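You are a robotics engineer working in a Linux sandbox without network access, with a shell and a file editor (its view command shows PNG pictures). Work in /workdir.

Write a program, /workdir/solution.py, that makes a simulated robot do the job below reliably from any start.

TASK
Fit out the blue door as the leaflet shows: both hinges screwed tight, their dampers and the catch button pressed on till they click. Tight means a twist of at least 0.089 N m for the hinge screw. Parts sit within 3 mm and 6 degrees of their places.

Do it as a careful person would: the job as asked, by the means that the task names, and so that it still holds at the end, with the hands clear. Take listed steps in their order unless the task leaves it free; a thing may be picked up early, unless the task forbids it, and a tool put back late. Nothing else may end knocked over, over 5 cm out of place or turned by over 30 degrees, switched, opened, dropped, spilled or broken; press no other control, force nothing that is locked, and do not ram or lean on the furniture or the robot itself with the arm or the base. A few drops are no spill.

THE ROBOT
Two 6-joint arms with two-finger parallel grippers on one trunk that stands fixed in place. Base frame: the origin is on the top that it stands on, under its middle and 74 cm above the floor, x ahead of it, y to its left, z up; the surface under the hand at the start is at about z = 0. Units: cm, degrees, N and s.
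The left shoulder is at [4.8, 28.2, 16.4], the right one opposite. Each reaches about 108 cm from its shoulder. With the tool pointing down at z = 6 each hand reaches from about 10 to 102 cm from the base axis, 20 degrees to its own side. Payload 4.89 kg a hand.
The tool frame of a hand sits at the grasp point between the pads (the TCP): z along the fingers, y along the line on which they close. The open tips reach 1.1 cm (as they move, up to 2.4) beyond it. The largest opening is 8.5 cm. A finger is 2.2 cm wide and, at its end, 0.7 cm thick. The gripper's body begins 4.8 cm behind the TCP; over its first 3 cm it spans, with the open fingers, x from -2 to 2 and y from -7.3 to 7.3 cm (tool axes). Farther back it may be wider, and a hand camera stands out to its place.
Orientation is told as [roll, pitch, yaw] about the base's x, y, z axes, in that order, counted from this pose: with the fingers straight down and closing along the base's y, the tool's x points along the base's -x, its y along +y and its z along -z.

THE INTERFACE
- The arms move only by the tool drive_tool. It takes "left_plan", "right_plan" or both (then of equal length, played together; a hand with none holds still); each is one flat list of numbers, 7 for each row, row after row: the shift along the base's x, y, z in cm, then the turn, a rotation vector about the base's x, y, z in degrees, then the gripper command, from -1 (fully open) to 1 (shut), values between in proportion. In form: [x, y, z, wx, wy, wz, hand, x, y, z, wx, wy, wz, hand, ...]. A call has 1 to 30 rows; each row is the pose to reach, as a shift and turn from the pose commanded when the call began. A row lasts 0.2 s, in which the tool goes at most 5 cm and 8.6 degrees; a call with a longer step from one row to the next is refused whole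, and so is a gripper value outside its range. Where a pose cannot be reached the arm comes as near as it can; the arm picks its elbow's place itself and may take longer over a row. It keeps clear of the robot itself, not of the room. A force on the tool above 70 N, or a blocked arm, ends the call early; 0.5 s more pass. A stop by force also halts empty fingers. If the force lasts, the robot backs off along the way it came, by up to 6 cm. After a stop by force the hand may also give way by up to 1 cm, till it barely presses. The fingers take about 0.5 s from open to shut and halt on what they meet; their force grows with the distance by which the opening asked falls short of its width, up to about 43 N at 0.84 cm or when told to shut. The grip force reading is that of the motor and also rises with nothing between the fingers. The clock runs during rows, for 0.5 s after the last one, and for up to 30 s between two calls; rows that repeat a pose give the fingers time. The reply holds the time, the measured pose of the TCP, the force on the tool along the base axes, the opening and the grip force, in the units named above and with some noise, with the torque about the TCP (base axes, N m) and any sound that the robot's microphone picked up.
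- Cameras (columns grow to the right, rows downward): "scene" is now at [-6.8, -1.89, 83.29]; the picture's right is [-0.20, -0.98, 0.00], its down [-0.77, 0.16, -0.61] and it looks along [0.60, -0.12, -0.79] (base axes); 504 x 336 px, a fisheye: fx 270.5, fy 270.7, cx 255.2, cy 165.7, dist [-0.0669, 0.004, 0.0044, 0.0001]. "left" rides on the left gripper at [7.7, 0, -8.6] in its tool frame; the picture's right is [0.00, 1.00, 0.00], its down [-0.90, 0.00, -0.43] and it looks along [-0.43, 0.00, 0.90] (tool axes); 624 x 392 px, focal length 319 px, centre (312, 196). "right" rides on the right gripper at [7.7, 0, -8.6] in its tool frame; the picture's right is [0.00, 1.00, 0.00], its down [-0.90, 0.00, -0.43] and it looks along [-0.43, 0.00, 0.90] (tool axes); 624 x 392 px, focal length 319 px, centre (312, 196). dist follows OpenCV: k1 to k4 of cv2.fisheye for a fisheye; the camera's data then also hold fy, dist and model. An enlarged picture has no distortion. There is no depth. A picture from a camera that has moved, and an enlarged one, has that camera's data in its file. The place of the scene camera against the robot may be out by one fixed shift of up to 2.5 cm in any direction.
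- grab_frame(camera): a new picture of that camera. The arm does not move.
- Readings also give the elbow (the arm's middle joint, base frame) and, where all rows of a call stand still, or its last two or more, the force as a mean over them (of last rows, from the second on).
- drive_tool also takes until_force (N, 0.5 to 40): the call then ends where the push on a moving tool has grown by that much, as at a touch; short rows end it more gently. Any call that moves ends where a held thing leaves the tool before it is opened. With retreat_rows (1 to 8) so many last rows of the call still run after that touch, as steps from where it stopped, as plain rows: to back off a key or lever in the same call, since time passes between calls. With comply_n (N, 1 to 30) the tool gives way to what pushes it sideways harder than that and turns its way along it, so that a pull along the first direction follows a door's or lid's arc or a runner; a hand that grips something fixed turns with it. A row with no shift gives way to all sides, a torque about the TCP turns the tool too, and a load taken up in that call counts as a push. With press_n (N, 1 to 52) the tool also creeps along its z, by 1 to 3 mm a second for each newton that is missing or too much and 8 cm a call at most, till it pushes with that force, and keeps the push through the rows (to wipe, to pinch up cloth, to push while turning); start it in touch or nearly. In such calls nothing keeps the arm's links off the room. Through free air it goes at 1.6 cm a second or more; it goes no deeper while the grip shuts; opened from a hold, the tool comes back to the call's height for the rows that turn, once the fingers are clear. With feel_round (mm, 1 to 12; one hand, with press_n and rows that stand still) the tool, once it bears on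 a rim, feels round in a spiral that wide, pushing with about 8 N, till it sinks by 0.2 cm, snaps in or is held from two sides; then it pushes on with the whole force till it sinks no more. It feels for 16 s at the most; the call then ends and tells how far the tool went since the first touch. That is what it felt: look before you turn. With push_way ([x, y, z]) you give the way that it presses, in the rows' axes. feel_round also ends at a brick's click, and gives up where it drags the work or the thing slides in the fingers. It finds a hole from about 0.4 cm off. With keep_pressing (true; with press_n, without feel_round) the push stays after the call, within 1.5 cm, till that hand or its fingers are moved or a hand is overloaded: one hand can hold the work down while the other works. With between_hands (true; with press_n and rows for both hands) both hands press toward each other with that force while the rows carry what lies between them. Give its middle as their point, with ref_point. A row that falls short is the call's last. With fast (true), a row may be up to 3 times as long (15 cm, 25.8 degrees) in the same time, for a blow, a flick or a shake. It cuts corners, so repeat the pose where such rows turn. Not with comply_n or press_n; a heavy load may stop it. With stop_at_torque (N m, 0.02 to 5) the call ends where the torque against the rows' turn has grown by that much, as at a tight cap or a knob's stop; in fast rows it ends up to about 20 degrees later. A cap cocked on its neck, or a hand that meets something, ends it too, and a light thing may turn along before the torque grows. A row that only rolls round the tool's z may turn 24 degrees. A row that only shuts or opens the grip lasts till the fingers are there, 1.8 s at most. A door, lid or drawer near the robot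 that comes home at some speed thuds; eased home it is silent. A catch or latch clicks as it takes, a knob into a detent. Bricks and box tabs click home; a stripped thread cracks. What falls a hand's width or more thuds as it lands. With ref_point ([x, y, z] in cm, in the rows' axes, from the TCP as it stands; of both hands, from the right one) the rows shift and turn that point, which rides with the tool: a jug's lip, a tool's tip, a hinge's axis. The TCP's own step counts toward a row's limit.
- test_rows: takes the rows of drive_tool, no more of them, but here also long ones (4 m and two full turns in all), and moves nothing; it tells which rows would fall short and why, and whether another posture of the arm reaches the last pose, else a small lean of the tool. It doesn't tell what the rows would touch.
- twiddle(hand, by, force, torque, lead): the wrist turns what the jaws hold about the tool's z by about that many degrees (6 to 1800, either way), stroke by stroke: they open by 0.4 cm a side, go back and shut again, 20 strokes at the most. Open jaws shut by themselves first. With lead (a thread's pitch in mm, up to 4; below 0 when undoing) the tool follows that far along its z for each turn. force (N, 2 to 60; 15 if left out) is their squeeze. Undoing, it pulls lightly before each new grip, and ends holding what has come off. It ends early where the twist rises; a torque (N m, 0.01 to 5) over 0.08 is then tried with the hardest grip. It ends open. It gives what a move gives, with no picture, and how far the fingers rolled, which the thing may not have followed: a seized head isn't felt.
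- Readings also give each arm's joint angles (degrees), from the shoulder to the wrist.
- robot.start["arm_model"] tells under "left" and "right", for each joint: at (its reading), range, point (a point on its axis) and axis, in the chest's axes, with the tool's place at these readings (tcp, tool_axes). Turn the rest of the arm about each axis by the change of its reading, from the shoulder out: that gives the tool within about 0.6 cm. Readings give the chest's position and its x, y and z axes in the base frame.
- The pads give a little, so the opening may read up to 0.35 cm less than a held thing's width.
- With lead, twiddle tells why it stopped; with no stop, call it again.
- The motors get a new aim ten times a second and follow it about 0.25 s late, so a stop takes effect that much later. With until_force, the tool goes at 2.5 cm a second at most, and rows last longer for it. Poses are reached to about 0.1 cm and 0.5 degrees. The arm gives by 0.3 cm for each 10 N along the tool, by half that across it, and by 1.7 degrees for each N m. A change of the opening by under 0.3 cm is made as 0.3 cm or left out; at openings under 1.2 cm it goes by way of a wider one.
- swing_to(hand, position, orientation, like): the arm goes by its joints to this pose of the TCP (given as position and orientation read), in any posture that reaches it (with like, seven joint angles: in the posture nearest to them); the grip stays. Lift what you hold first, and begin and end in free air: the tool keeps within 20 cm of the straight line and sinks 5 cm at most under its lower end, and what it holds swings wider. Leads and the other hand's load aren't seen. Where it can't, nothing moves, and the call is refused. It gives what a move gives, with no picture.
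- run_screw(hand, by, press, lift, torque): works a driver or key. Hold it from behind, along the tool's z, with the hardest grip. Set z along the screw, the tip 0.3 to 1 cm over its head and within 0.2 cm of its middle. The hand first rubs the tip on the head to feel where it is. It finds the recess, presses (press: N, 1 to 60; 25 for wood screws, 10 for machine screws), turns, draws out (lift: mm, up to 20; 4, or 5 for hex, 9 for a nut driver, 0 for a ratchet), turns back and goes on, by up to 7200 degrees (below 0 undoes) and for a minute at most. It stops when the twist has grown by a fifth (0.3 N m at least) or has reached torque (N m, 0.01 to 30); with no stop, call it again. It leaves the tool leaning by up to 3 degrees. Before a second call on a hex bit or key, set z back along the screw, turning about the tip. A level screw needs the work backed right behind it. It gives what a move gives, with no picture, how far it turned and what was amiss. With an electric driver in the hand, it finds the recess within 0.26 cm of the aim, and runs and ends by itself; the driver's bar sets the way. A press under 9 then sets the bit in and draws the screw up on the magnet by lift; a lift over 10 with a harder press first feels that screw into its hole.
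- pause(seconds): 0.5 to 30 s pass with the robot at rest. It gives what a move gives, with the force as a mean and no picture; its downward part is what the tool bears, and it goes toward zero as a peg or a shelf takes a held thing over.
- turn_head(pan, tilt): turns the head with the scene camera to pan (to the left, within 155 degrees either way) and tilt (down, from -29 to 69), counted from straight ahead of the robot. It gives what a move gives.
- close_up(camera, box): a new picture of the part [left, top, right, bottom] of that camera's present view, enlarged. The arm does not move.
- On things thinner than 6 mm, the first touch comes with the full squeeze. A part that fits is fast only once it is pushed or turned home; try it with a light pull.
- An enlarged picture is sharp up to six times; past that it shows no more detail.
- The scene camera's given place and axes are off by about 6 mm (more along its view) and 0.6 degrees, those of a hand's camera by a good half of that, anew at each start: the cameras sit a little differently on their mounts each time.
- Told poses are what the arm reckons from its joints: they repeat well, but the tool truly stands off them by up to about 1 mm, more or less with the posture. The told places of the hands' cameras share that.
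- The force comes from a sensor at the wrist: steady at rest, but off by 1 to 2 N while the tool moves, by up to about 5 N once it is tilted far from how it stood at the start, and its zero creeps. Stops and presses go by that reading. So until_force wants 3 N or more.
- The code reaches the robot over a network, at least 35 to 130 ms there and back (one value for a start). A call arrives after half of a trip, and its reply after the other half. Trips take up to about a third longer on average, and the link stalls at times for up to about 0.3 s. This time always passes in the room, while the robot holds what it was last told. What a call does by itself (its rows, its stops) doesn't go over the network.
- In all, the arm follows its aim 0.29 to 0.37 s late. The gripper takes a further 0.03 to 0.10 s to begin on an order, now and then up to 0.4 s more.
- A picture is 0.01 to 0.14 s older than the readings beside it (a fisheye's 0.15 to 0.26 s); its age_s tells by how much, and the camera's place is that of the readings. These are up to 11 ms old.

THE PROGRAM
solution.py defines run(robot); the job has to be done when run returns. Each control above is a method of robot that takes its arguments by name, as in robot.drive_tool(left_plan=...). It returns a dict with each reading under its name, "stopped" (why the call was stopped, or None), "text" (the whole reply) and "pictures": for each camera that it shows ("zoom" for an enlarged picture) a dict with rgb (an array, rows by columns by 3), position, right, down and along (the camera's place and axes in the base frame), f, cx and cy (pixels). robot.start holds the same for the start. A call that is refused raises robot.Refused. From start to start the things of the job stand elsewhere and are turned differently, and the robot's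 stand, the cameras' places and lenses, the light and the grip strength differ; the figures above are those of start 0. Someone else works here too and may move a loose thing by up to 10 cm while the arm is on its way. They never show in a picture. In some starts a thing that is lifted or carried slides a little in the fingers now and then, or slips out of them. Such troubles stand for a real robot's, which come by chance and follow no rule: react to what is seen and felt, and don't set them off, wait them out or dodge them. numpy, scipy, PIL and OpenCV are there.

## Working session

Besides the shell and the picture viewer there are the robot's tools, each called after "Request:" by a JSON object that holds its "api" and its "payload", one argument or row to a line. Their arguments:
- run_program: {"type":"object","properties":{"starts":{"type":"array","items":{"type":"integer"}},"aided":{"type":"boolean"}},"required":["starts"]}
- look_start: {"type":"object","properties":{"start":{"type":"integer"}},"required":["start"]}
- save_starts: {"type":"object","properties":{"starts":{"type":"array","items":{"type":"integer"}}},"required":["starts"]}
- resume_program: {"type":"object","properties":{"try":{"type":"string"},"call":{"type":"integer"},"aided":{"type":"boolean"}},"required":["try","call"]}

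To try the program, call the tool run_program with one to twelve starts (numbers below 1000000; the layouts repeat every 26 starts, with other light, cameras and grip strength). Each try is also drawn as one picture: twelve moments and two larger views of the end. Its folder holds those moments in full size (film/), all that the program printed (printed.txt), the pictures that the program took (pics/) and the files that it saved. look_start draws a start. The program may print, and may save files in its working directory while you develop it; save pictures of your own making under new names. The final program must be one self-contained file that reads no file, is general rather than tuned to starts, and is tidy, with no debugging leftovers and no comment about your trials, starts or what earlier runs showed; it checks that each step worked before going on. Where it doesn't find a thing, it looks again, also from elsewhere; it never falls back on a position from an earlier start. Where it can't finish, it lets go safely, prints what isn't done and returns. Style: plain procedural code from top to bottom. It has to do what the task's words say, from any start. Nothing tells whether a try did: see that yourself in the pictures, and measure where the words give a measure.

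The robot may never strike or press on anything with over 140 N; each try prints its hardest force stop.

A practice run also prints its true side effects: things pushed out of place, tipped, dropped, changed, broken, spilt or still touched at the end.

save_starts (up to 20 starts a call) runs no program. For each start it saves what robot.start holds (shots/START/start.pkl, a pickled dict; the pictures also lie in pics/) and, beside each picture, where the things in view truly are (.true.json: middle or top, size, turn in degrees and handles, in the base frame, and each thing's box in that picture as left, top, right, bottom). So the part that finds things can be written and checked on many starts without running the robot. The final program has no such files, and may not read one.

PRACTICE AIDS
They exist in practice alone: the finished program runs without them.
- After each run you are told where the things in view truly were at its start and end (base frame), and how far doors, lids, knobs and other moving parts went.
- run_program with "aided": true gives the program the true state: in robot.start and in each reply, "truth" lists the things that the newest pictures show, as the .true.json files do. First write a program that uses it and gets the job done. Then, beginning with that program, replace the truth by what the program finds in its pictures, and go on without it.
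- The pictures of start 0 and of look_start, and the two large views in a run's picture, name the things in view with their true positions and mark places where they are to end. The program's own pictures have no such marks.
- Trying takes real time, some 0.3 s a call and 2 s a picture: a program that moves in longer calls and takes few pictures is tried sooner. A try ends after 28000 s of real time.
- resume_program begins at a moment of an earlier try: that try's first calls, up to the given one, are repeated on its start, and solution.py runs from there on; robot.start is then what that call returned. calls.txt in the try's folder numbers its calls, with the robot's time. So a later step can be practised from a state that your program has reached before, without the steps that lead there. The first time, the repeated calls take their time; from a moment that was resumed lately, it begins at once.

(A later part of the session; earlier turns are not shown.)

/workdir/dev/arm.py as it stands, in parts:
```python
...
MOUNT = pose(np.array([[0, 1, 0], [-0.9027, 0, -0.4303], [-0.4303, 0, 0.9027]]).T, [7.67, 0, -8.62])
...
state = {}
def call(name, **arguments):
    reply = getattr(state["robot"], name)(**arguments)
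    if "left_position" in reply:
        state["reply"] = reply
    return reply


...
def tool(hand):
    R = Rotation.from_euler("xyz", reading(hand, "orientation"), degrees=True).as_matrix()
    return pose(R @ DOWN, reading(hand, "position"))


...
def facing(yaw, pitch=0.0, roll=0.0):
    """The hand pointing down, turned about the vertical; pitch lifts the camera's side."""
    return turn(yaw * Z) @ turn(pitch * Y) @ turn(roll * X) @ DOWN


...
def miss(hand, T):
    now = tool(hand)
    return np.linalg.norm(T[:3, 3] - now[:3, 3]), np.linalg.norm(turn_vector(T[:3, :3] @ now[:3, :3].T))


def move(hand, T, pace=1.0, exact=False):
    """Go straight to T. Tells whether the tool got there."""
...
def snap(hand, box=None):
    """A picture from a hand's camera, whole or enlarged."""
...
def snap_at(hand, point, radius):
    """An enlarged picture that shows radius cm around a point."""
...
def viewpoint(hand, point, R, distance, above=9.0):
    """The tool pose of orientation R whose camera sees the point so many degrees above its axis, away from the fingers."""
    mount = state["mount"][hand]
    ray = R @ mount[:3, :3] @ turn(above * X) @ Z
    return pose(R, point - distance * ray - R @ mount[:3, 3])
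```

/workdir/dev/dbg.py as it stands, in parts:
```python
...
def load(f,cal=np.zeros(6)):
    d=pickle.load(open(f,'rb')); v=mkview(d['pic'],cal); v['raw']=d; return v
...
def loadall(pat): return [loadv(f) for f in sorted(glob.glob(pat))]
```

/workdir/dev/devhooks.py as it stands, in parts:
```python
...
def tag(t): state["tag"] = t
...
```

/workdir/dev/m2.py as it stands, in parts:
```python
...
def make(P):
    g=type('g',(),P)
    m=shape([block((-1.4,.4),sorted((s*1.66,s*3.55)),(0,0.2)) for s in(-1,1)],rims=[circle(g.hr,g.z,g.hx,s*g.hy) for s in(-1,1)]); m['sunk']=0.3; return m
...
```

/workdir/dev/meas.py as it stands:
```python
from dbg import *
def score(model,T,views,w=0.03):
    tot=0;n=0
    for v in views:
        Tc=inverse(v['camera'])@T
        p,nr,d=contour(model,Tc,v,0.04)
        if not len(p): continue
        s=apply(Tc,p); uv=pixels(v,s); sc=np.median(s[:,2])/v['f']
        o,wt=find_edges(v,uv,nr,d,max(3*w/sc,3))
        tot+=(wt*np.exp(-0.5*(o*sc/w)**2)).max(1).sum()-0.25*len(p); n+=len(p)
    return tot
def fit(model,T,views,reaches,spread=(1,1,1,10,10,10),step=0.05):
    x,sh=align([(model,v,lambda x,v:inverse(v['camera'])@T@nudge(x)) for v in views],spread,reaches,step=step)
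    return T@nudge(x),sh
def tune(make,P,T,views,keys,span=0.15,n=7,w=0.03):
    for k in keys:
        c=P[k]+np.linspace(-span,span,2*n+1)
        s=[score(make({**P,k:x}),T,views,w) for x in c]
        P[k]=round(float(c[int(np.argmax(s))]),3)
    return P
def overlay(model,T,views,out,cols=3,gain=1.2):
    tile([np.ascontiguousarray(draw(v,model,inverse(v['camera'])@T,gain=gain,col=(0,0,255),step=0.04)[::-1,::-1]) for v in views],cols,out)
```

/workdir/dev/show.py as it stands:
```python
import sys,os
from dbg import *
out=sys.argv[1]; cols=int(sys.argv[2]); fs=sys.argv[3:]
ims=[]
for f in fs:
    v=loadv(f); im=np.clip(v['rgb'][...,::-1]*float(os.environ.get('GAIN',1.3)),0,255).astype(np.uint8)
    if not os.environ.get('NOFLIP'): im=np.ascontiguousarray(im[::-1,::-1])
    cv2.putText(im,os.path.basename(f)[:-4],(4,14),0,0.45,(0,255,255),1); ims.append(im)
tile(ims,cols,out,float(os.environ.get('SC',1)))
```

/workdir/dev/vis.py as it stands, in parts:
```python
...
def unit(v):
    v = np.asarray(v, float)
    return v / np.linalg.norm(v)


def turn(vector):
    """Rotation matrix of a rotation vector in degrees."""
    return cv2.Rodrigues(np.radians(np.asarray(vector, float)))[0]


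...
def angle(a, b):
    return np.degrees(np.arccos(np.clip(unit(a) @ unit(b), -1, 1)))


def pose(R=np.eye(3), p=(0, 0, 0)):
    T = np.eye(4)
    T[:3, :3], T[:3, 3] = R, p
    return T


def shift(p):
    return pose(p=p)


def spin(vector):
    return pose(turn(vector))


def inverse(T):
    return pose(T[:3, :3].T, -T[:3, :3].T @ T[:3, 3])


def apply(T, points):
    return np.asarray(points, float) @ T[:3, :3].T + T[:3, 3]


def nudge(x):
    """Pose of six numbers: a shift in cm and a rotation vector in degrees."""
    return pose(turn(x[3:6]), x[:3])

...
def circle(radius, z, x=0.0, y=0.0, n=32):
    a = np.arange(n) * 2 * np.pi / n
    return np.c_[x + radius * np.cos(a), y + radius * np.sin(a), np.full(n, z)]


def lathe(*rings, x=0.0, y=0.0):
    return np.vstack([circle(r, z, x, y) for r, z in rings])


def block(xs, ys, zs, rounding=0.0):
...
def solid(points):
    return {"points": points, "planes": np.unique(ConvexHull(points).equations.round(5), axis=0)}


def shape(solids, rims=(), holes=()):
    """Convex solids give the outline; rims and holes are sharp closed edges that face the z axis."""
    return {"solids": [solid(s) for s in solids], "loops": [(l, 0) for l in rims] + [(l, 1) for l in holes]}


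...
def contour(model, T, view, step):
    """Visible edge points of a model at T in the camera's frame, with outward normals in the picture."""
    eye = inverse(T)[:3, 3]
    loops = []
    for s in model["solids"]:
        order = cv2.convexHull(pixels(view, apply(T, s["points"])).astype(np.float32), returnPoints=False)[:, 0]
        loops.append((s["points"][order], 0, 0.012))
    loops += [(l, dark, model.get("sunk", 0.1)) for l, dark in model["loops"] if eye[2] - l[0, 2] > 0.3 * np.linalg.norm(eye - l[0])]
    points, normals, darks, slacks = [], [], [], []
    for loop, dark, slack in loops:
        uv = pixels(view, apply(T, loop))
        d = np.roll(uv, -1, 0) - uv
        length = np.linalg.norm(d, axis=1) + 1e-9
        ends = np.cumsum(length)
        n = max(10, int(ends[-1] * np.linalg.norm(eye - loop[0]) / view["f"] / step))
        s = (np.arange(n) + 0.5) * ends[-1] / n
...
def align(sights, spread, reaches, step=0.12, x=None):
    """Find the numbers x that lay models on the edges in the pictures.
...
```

View /tmp/a.png

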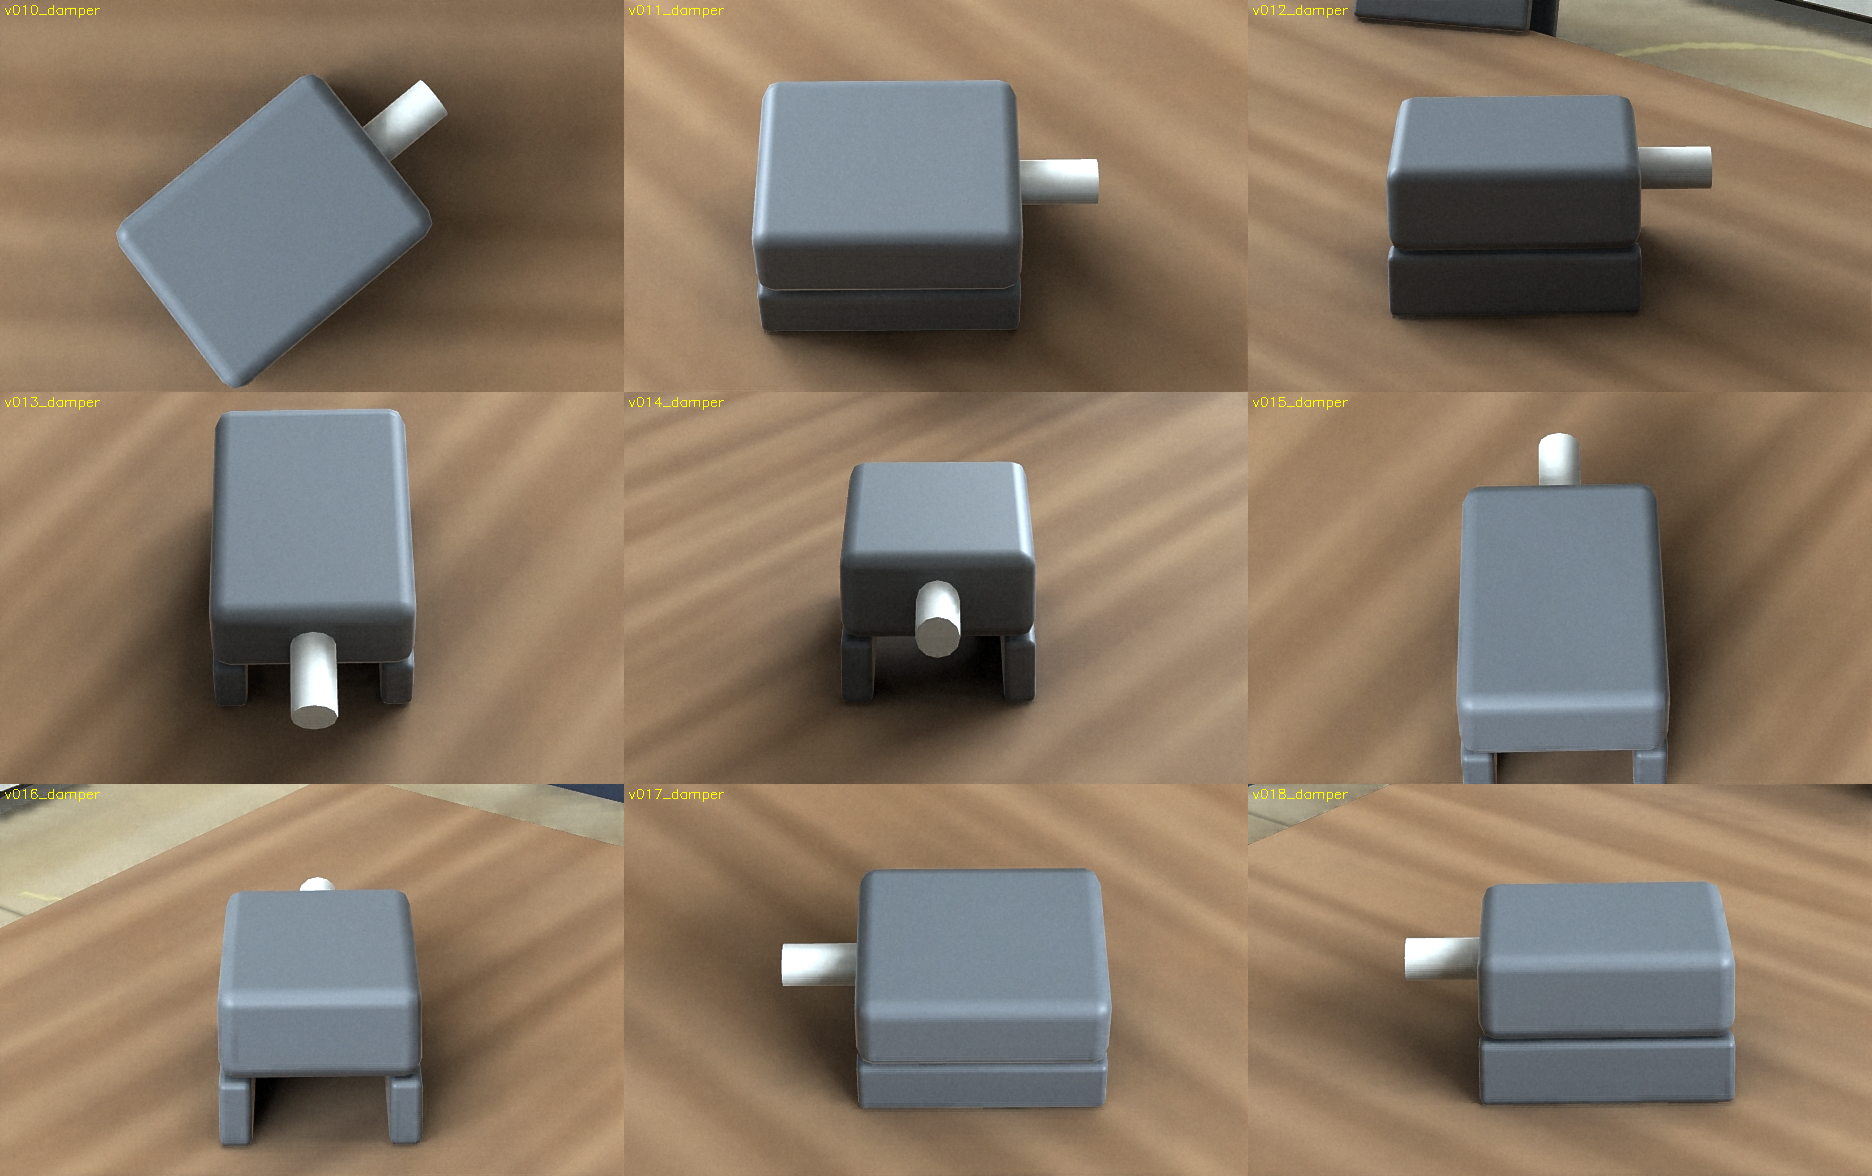

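View /tmp/b.png

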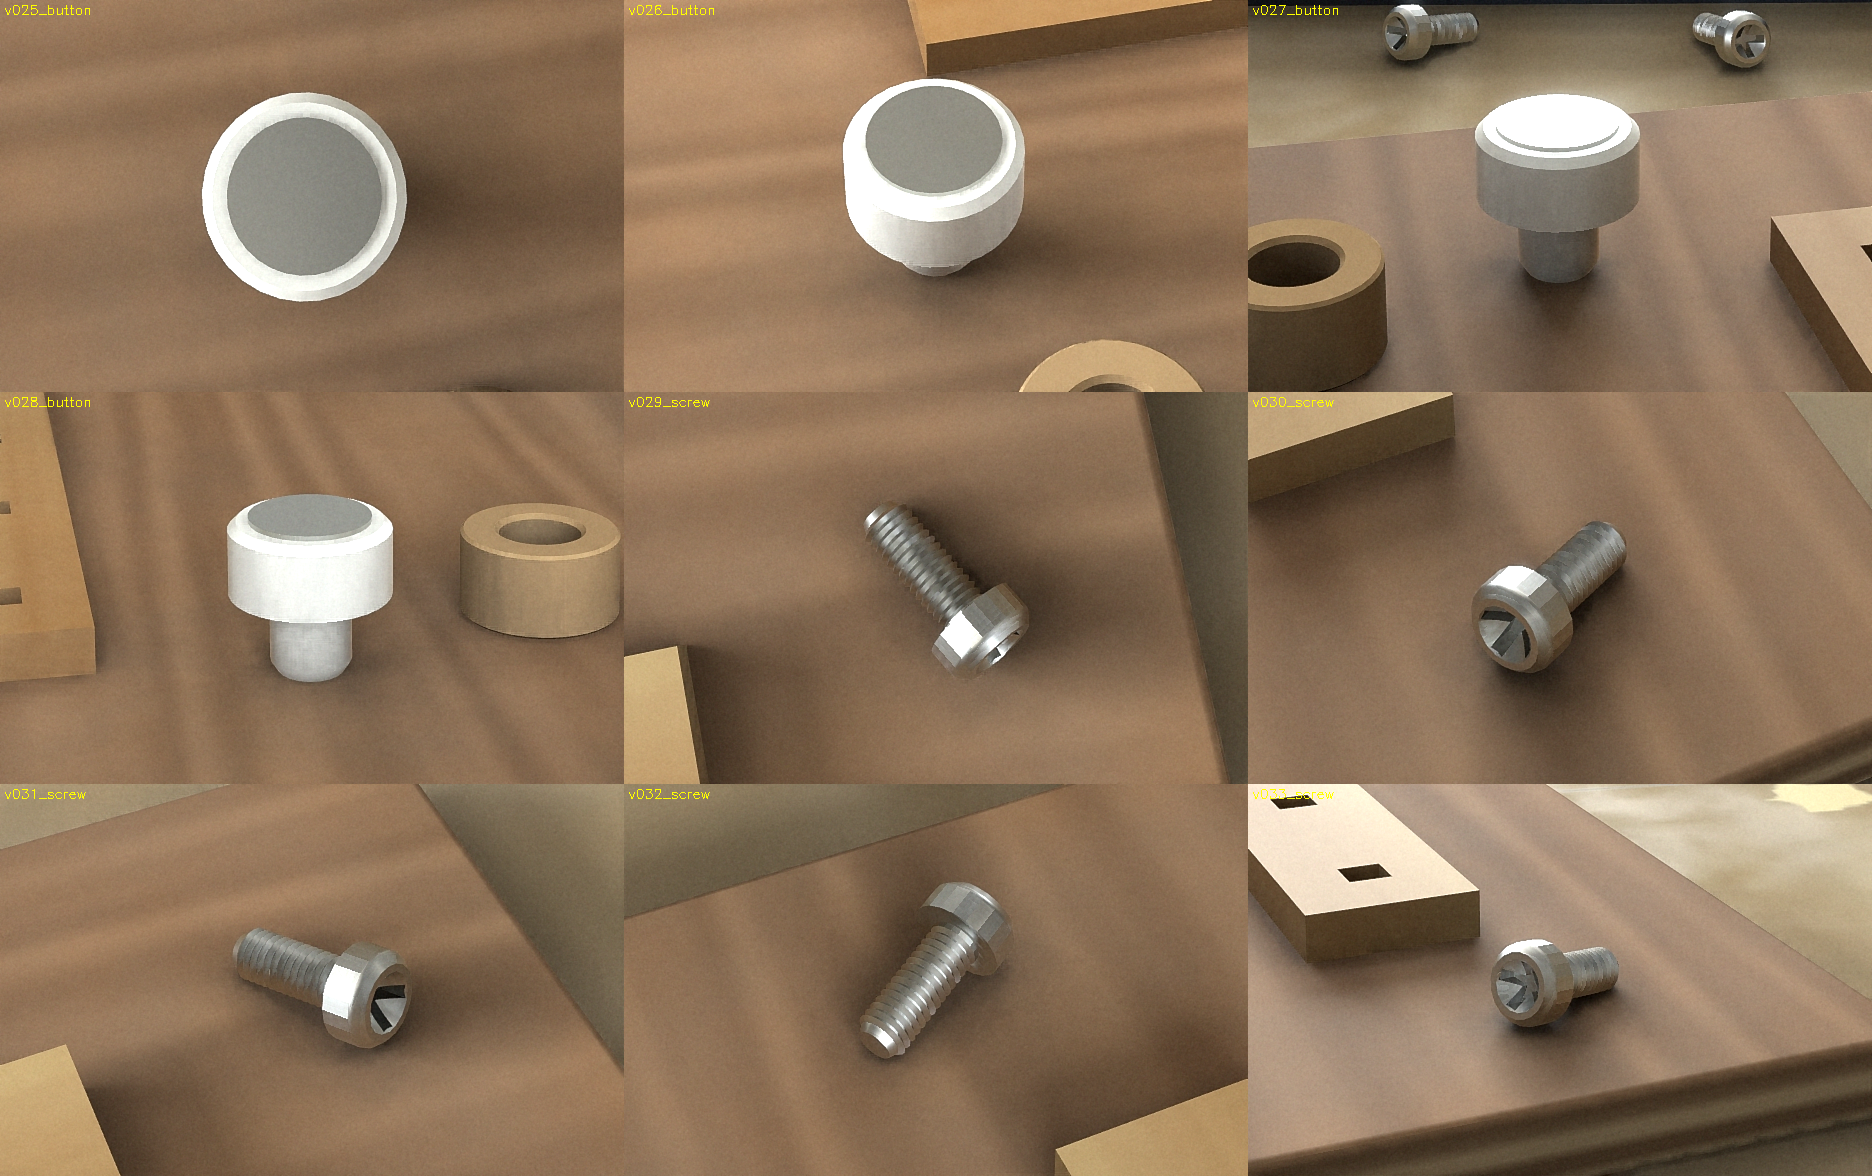

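View /tmp/c.png

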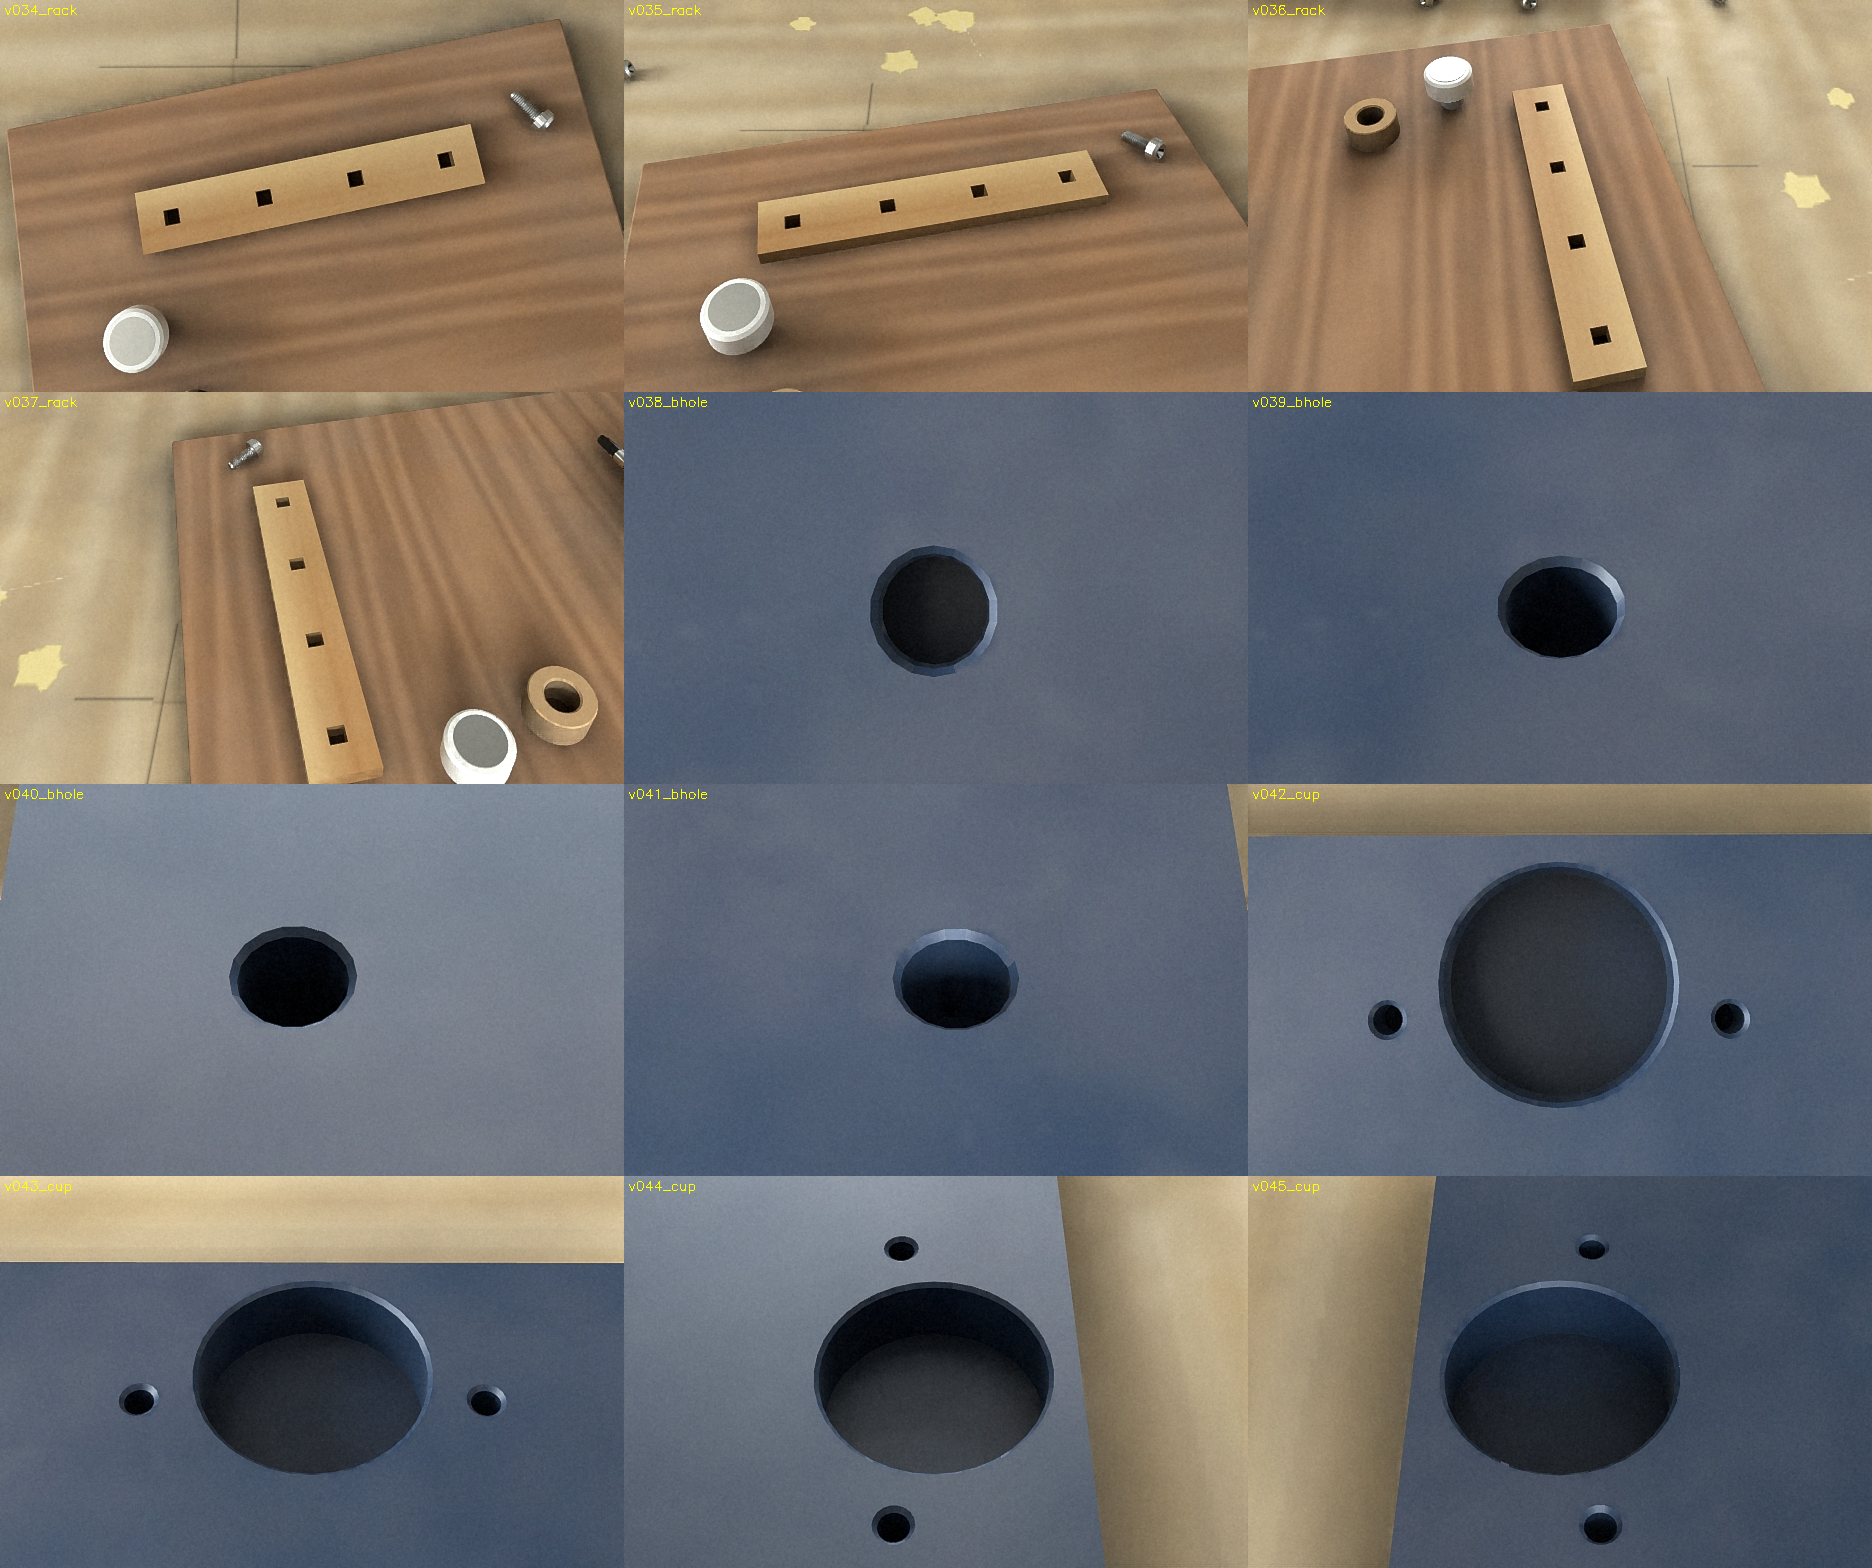

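```bash
cd /workdir/dev; export OMP_NUM_THREADS=1 OPENBLAS_NUM_THREADS=1; cat > m3.py <<'EOF'
from meas import *
import sys
cv2.setNumThreads(1)
def go(name,make,P,T,spread,out,sched=[(0.2,0.05),(0.08,0.025),(0.035,0.012)],keys=None,r0=[.7,.5,.3,.2,.12]):
    vs=loadall(f'../runs/011_start0/v*_{name}.pkl')
    T,sh=fit(make(P),T,vs,r0,spread)
    for span,w in sched:
        P=tune(make,P,T,vs,keys or list(P),span,5,w)
        T,sh=fit(make(P),T,vs,[.08,.05,.03],spread)
    print(name,P,sh,'\n',T); overlay(make(P),T,vs,out); return P,T
def damper(P):
    g=type('g',(),P)
    pl=apply(spin([0,-90,0]),lathe((g.pr,g.l-0.1),(g.pr,g.pl)))+[0,0,g.pz]
    return shape([block((-g.l,g.l),(-g.w,g.w),(g.h0,g.h1),max(g.r,.01)),pl]+[block((-g.l,g.l),sorted((s*g.wi,s*g.wo)),(0,g.h0),0.06) for s in(-1,1)])
def button(P):
    g=type('g',(),P)
    m=shape([lathe((g.r,g.z0),(g.r,g.z1),(g.r2,g.z2)),lathe((g.sr-g.ch,0),(g.sr,g.ch),(g.sr,g.z0))],rims=[circle(g.tr,g.tz)]); return m
def screw(P):
    g=type('g',(),P)
    return shape([lathe((g.r,0),(g.r,g.z1),(g.r2,g.z2)),lathe((g.sr-g.ch,-g.l),(g.sr,-g.l+g.ch),(g.sr,0))])
def rack(P):
    g=type('g',(),P)
    sq=lambda y: np.array([[g.h*a,y+g.h*b,g.z] for a,b in((-1,-1),(1,-1),(1,1),(-1,1))])
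    m=shape([block((-g.w,g.w),(-g.l,g.l),(0.9,g.z))],holes=[sq(g.p*k) for k in(-1.5,-.5,.5,1.5)]); return m
def bhole(P):
    g=type('g',(),P)
    m=shape([block((-12,12),(-14.9,14.9),(-1.8,0))],holes=[circle(g.r,g.z,g.x,g.y)]); m['sunk']=0.2; return m
w=sys.argv[1]
if w=='a':
    go('damper',damper,dict(l=1.5,w=1.15,h0=.8,h1=1.9,r=.2,pr=.25,pl=2.4,pz=1.35,wi=.75,wo=1.15),pose(turn([0,0,128]),[43.4,26.8,0.9])@shift([.45,0,0]),(1,1,.02,.01,.01,10),'/tmp/a.png')
    go('button',button,dict(r=1,z0=.9,z1=1.7,r2=.9,z2=1.85,sr=.5,ch=.1,tr=.75,tz=1.9),shift([40.3,-26.1,.9]),(1,1,.02,.01,.01,.01),'/tmp/b.png')
else:
    a=unit([-.75,-.65,.19]); R=turn(unit(np.cross(Z,a))*angle(Z,a))
    go('screw',screw,dict(r=.43,z1=.32,r2=.32,z2=.45,sr=.24,ch=.07,l=1.2),pose(R,[48.1,-40.2,1.25])@shift([0,0,.4]),(1,1,.3,20,20,.01),'/tmp/c.png',sched=[(0.08,0.03),(0.04,0.015),(0.025,0.01)],r0=[.4,.3,.2,.12])
    go('rack',rack,dict(w=1.1,l=6,z=1.6,h=.28,p=3.2),pose(turn([0,0,11]),[45.6,-32,0]),(2,2,.01,.01,.01,5),'/tmp/d.png',sched=[(0.5,0.1),(0.2,0.05),(0.08,0.025),(0.035,0.012)],r0=[1.5,1,.7,.5,.3])
    vs=loadall(f'../runs/011_start0/v*_bhole.pkl')
    P=dict(x=-9,y=0,r=.5,z=-.08)
    for s,wd in((.3,.06),(.1,.03),(.04,.012),(.02,.01)): P=tune(bhole,P,shift([36,0,1.8]),vs,list(P),s,7,wd)
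    print(P)
EOF
python3 m3.py a & python3 m3.py b; wait; python3 -c "
import cv2,numpy as np
a=[cv2.imread('/tmp/%s.png'%k) for k in 'abcd']
cv2.imwrite('/tmp/e.png',cv2.resize(np.vstack([a[0][:784],a[1][:784],a[2][:784],a[3][:392]]),None,fx=.7,fy=.7,interpolation=cv2.INTER_AREA))"
```

```text
screw {'r': 0.441, 'z1': 0.341, 'r2': 0.263, 'z2': 0.424, 'sr': 0.248, 'ch': 0.057, 'l': 1.2} 0.38258227225065794 
 [[  0.545  -0.414  -0.729  47.824]
 [ -0.394   0.641  -0.659 -40.479]
 [  0.74    0.646   0.186   1.328]
 [  0.      0.      0.      1.   ]]
rack {'w': 1.107, 'l': 6.309, 'z': 1.5, 'h': 0.264, 'p': 3.407} 0.3628632320639013 
 [[  0.981  -0.196  -0.     45.264]
 [  0.196   0.981   0.    -31.911]
 [  0.     -0.      1.      0.028]
 [  0.      0.      0.      1.   ]]
{'x': -9.196, 'y': 0.003, 'r': 0.514, 'z': -0.045}
damper {'l': 1.5, 'w': 1.143, 'h0': 0.768, 'h1': 1.9, 'r': 0.2, 'pr': 0.25, 'pl': 2.416, 'pz': 1.343, 'wi': 0.799, 'wo': 1.207} 0.328291908133987 
 [[-0.62  -0.784  0.    43.041]
 [ 0.784 -0.62  -0.    27.239]
 [ 0.    -0.     1.     0.871]
 [ 0.     0.     0.     1.   ]]
button {'r': 1.007, 'z0': 0.94, 'z1': 1.757, 'r2': 0.914, 'z2': 1.85, 'sr': 0.498, 'ch': -0.001, 'tr': 0.757, 'tz': 1.916} 0.6547001628134435 
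 [[  1.      0.      0.     40.309]
 [ -0.      1.      0.    -26.055]
 [ -0.     -0.      1.      0.966]
 [  0.      0.      0.      1.   ]]
```

View /tmp/e.png

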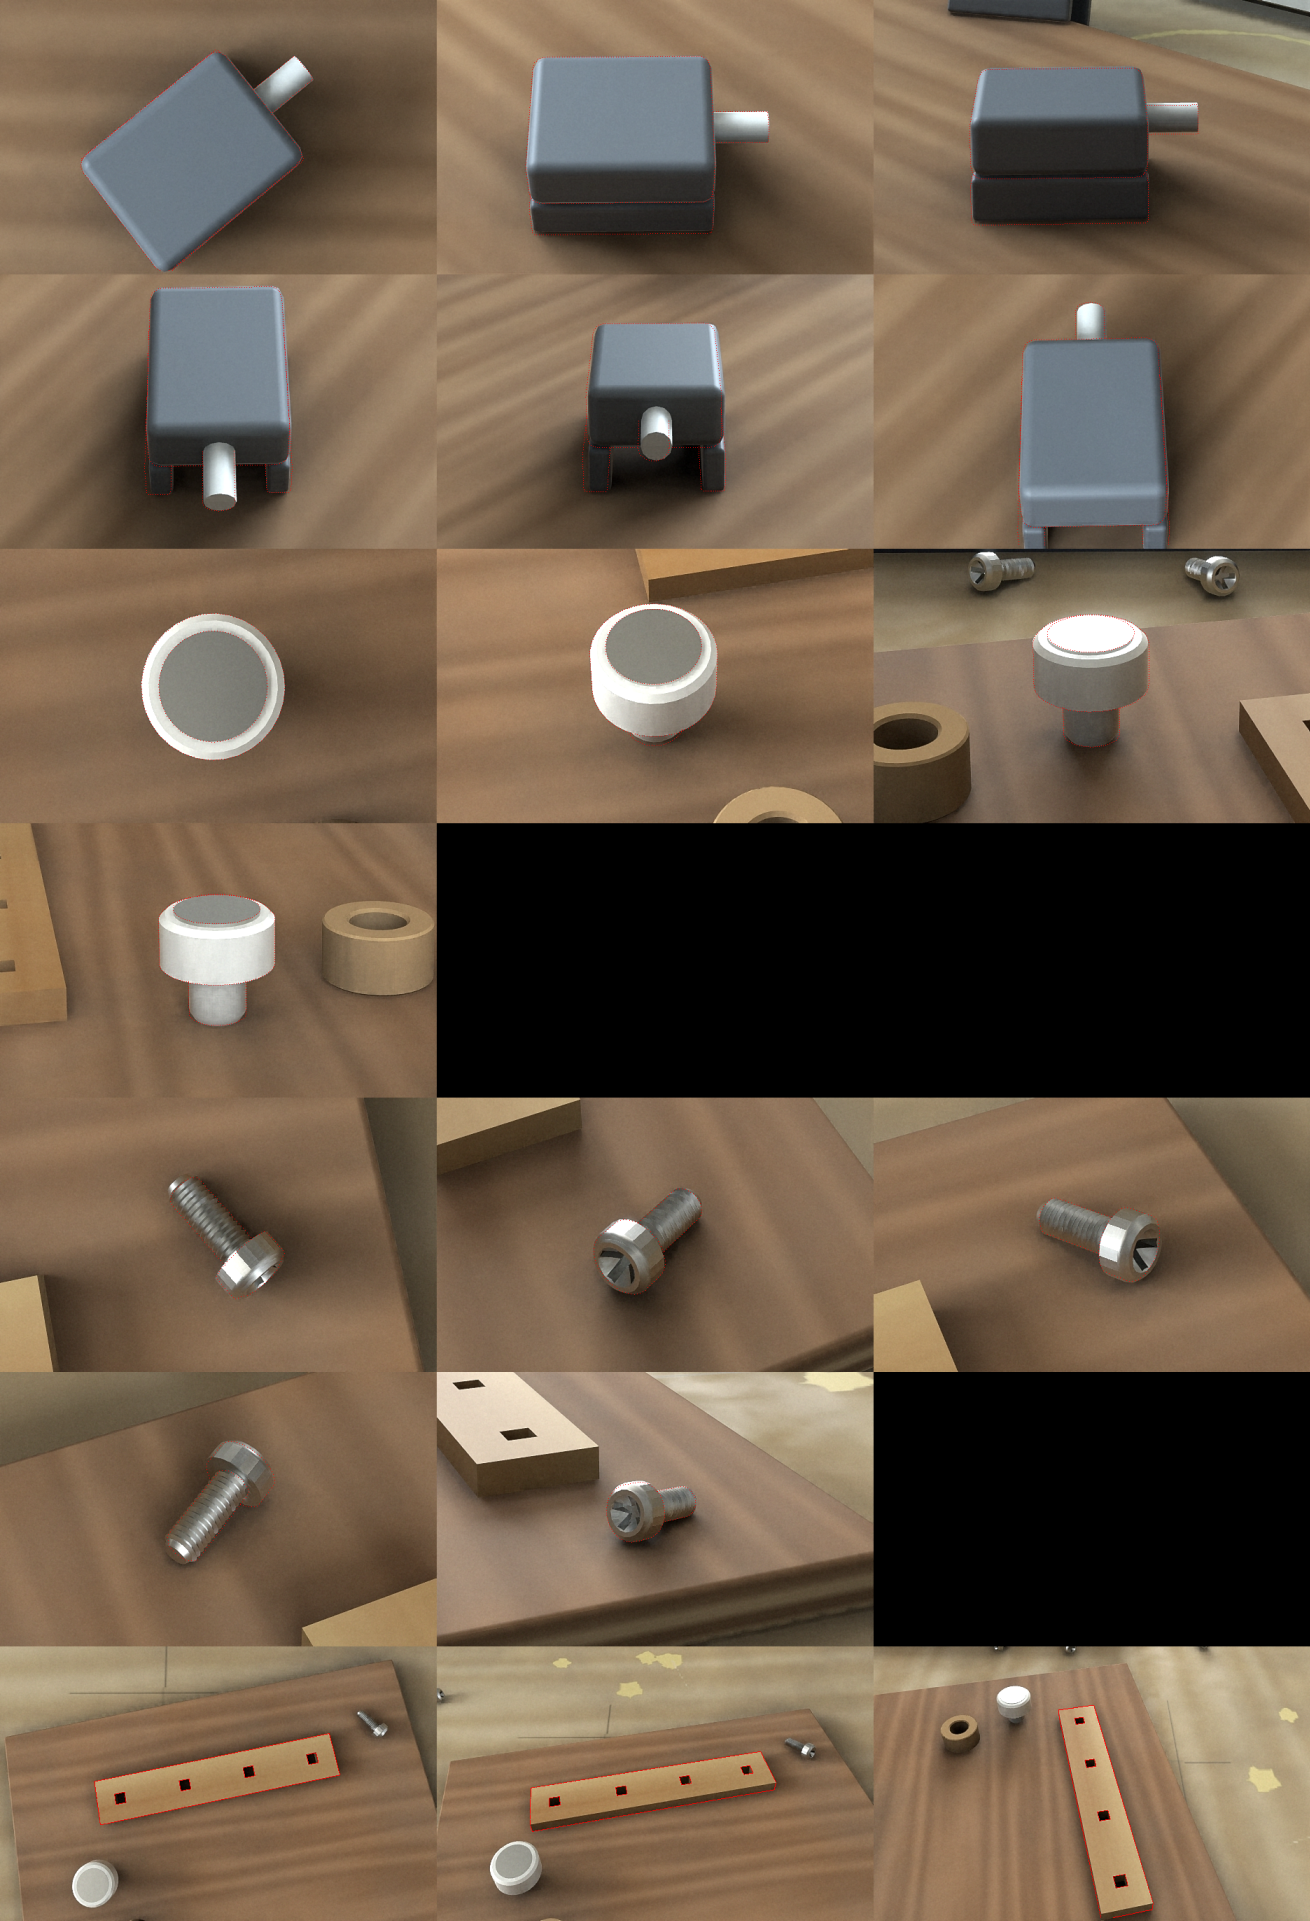

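```bash
cd /workdir
cd dev; cat > models.py <<'EOF'

# ---------------------------------------------------------------- the parts, in cm

# The door's frame lies in the middle of its top, with x toward the edge that takes the hinges.
CUPS = [np.array([9.75, y, 0.0]) for y in (8.5, -8.5)]
FLANGE_HOLES = [np.array([-0.55, y, 0.0]) for y in (2.6, -2.6)]
BUTTON_HOLE = np.array([-9.2, 0.0, 0.0])
DOOR_TOP, BOARD_TOP = 1.8, 0.9
DOOR = shape([block((-12, 12), (-14.9, 14.9), (-DOOR_TOP, 0))],
             holes=[circle(1.755, -0.09, *c[:2]) for c in CUPS] + [circle(0.51, -0.06, *BUTTON_HOLE[:2])]
             + [circle(0.21, -0.09, *(c + h)[:2]) for c in CUPS for h in FLANGE_HOLES], sunk=0.2)

# The hinge's frame lies in the cup's middle, level with the underside of the flanges, with x along the arm.
HINGE = shape([lathe((1.62, -1.15), (1.72, -1.05), (1.72, 0.2)),
               block((-1.4, 0.4), (1.66, 3.55), (0, 0.21)), block((-1.4, 0.4), (-3.55, -1.66), (0, 0.21)),
               block((-0.4, 1.1), (-0.555, 0.555), (-0.3, 0.92), 0.18), block((1.06, 1.9), (-0.665, 0.665), (0.25, 1.22), 0.15),
               block((1.83, 7.18), (-0.7, 0.7), (0.64, 1.66), 0.06)],
              rims=[circle(1.49, 0.2), circle(0.305, 1.68, 6.6)] + [circle(r, z, *h[:2]) for h in FLANGE_HOLES for r, z in ((0.35, 0.21), (0.28, 0.13))],
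              sunk=0.1)

# The damper stands on z = 0 with its plunger toward -x.
DAMPER = shape([block((-1.5, 1.5), (-1.15, 1.15), (0.78, 1.9), 0.2),
                apply(spin(-90 * Y), lathe((0.25, 1.4), (0.25, 2.41))) + 1.35 * Z,
                block((-1.5, 1.5), (0.76, 1.15), (0, 0.8), 0.06), block((-1.5, 1.5), (-1.15, -0.76), (0, 0.8), 0.06)])

# The frames of the screw and the button lie under their heads, with z away from the shank.
SCREW = shape([lathe((0.44, 0), (0.44, 0.32), (0.38, 0.4), (0.28, 0.44)), lathe((0.18, -1.2), (0.245, -1.13), (0.245, 0))])
BUTTON = shape([lathe((1.0, 0), (1.0, 0.81), (0.91, 0.9)), lathe((0.41, -1.0), (0.49, -0.92), (0.49, 0))], rims=[circle(0.755, 0.96)])
EOF
python3 - <<'EOF'
import re
s=open('vis.py').read()
s=s.replace('''def shape(solids, rims=(), holes=()):
    """Convex solids give the outline; rims and holes are sharp closed edges that face the z axis."""
    return {"solids": [solid(s) for s in solids], "loops": [(l, 0) for l in rims] + [(l, 1) for l in holes]}''','''def shape(solids, rims=(), holes=(), sunk=0.1):
    """Convex solids give the outline; rims and holes are closed edges that face the z axis, up to sunk deep."""
    return {"solids": [solid(s) for s in solids], "loops": [(l, 0) for l in rims] + [(l, 1) for l in holes], "sunk": sunk}''')
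s=s.replace('model.get("sunk", 0.1)','model["sunk"]')
open('vis.py','w').write(s)
EOF
cat > work0.py <<'EOF'

def go(hand, T, safe=12.0, exact=False):
    A = tool(hand)
    if np.linalg.norm(A[:2, 3] - T[:2, 3]) > 3 or miss(hand, T)[1] > 20:
        if A[2, 3] < safe:
            move(hand, pose(A[:3, :3], [*A[:2, 3], safe]))
        if T[2, 3] < safe and not move(hand, pose(T[:3, :3], [*T[:2, 3], safe])):
            return False
    return move(hand, T, exact=exact)


def calibrate(hand, D):
    views = []
    tag(hand + "cal")
    s = 1 if hand == "right" else -1
    for spot, R, distance in [(CUPS[0], facing(0, 12), 20), (CUPS[0], facing(85, 0), 17), (CUPS[0], facing(-85, 0), 17), (BUTTON_HOLE, facing(0, 20), 20),
                              (CUPS[1], facing(0, -15), 17), (CUPS[1], facing(-85, 15), 20), (CUPS[1], facing(85, -10), 17), (CUPS[hand == "left"], facing(140 * s, 0), 16)]:
        P = apply(D, spot)
        if go(hand, viewpoint(hand, P, R, distance), safe=7):
            views.append(snap_at(hand, P, 2.8))
        else:
            print("cal view failed", hand, spot)
    go(hand, viewpoint(hand, D[:3, 3], facing(0, 15), 38))
    views.append(snap(hand))
    place = lambda x, v: inverse(v["tool"] @ MOUNT @ nudge(x[6:])) @ D @ nudge(x[:6])
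    x, share = align([(DOOR, v, place) for v in views], [.5, .5, .03, .01, .01, 1.5, .5, .5, .5, .5, .5, .5], [1, .7, .5, .3, .2, .12, .08, .06], step=0.06)
    state["mount"][hand] = MOUNT @ nudge(x[6:])
    print("cal", hand, x, share)
    return D @ nudge(x[:6])


def fit(model, T, views, spread, reaches, step=0.08):
    x, share = align([(model, v, lambda x, v: inverse(v["camera"]) @ T @ nudge(x)) for v in views], spread, reaches, step)
    return T @ nudge(x), share


def locate(hand, model, T, radius, looks, spread, reaches, middle=(0, 0, 0)):
    P = apply(T, middle)
    views = []
    for yaw, pitch in looks:
        if go(hand, viewpoint(hand, P, facing(yaw, pitch), 20, 12), safe=9):
            views.append(snap_at(hand, P, radius))
    return fit(model, T, views, spread, reaches)


def truth(name, reply=None):
    return [t for t in (reply or state["reply"]).get("truth", []) if name in t["name"]]


def tr(hand, name):
    r = call("grab_frame", camera=hand)
    return [(t["centre"], t["yaw"], t["tilt"]) for t in r["truth"] if name in t["name"]]
EOF
python3 - <<'EOF'
import json
for s in (27,):
    for t in json.load(open(f'/workdir/data/{s}/seen.json')): print(t)
EOF
```

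```text
{'name': 'top-box door', 'centre': [36.5, -6.8, 0.9], 'size': [29.8, 24.0, 1.8], 'yaw': -90.0, 'tilt': 0, 'foot_top_z': [0.0, 1.8]}
{'name': 'concealed hinge', 'centre': [21.4, 30.2, 1.7], 'size': [7.1, 8.9, 2.8], 'yaw': 41.0, 'tilt': 27, 'foot_top_z': [-1.9, 5.2]}
{'name': 'concealed hinge', 'centre': [28.0, 17.0, 1.9], 'size': [7.1, 8.9, 2.8], 'yaw': 78.0, 'tilt': 18, 'foot_top_z': [-0.9, 4.7]}
{'name': 'hinge screw', 'centre': [43.7, -24.2, 1.2], 'size': [0.9, 0.9, 1.7], 'yaw': 156.0, 'tilt': 79, 'foot_top_z': [0.5, 2.0]}
{'name': 'hinge screw', 'centre': [45.0, -32.8, 1.8], 'size': [0.9, 0.9, 1.7], 'yaw': -90.0, 'tilt': 0, 'foot_top_z': [0.9, 2.6]}
{'name': 'hinge screw', 'centre': [52.8, -19.7, 0.3], 'size': [0.9, 0.9, 1.7], 'yaw': -6.0, 'tilt': 79, 'foot_top_z': [-0.4, 1.1]}
{'name': 'hinge screw', 'centre': [42.7, -40.3, 1.2], 'size': [0.9, 0.9, 1.7], 'yaw': -105.0, 'tilt': 79, 'foot_top_z': [0.5, 2.0]}
{'name': 'soft-close damper', 'centre': [40.8, 24.3, 1.9], 'size': [2.3, 3.9, 1.9], 'yaw': -73.0, 'tilt': 0, 'foot_top_z': [0.9, 2.8]}
{'name': 'soft-close damper', 'centre': [39.5, 16.9, 1.9], 'size': [2.3, 3.9, 1.9], 'yaw': 111.0, 'tilt': 0, 'foot_top_z': [0.9, 2.8]}
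{'name': 'catch button', 'centre': [42.2, -30.4, 1.9], 'size': [2.0, 2.0, 1.9], 'yaw': -177.0, 'tilt': 0, 'foot_top_z': [0.9, 2.8]}
{'name': 'hinge leaflet', 'centre': [62.7, 30.4, 13.3], 'size': [42.0, 19.3, 26.5], 'yaw': -89.0, 'tilt': 0, 'foot_top_z': [0.0, 26.5]}
{'name': 'screw parts board', 'centre': [36.0, -34.5, 1.0], 'size': [22.0, 27.0, 2.0], 'yaw': -90.0, 'tilt': 0, 'foot_top_z': [0.0, 2.0]}
{'name': 'stubby screwdriver', 'centre': [30.0, -36.0, 2.6], 'size': [9.5, 3.6, 3.3], 'yaw': -90.0, 'tilt': 0, 'foot_top_z': [0.9, 4.2], 'handles': [[30.0, -33.4, 2.5]]}
{'name': 'hinge parts board', 'centre': [33.9, 25.4, 1.1], 'size': [22.0, 27.0, 2.1], 'yaw': -93.0, 'tilt': 0, 'foot_top_z': [0.0, 2.1]}
```

Request:
{"api": "look_start", "payload": {
  "start": 1
}}

```text
clock: 0.0
left_position: [55.56, 7.4, 33.21]
left_orientation: [-0.1, -0.1, 0.1]
left_contact_force: [0.0, 0.0, 0.0]
left_torque: [0.0, 0.0, 0.0]
left_width: 8.51
left_finger_force: 0.0
left_joint angles: [22.1, 13.2, 0.0, 77.3, 90.6, 90.0, 22.2]
left_elbow: [14.7, 37.71, 57.8]
right_position: [53.17, -31.55, 26.26]
right_orientation: [0.0, 0.0, 0.0]
right_contact_force: [0.0, 0.0, 0.0]
right_torque: [0.0, 0.0, 0.0]
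right_width: 8.51
right_finger_force: 0.0
right_joint angles: [-3.6, -2.5, 0.0, 104.8, 102.3, 90.0, -3.6]
right_elbow: [4.2, -41.21, 58.91]
chest position: [-0.0, 0.02, 16.4]
chest axes: [[1.0, 0.0, 0.0], [0.0, 1.0, 0.0], [0.0, 0.0, 1.0]]
head pan, tilt: [22.8, 68.8]
pictures: runs/012_start1/pics/000_scene.png, runs/012_start1/pics/000_right.png, runs/012_start1/pics/000_left.png
```

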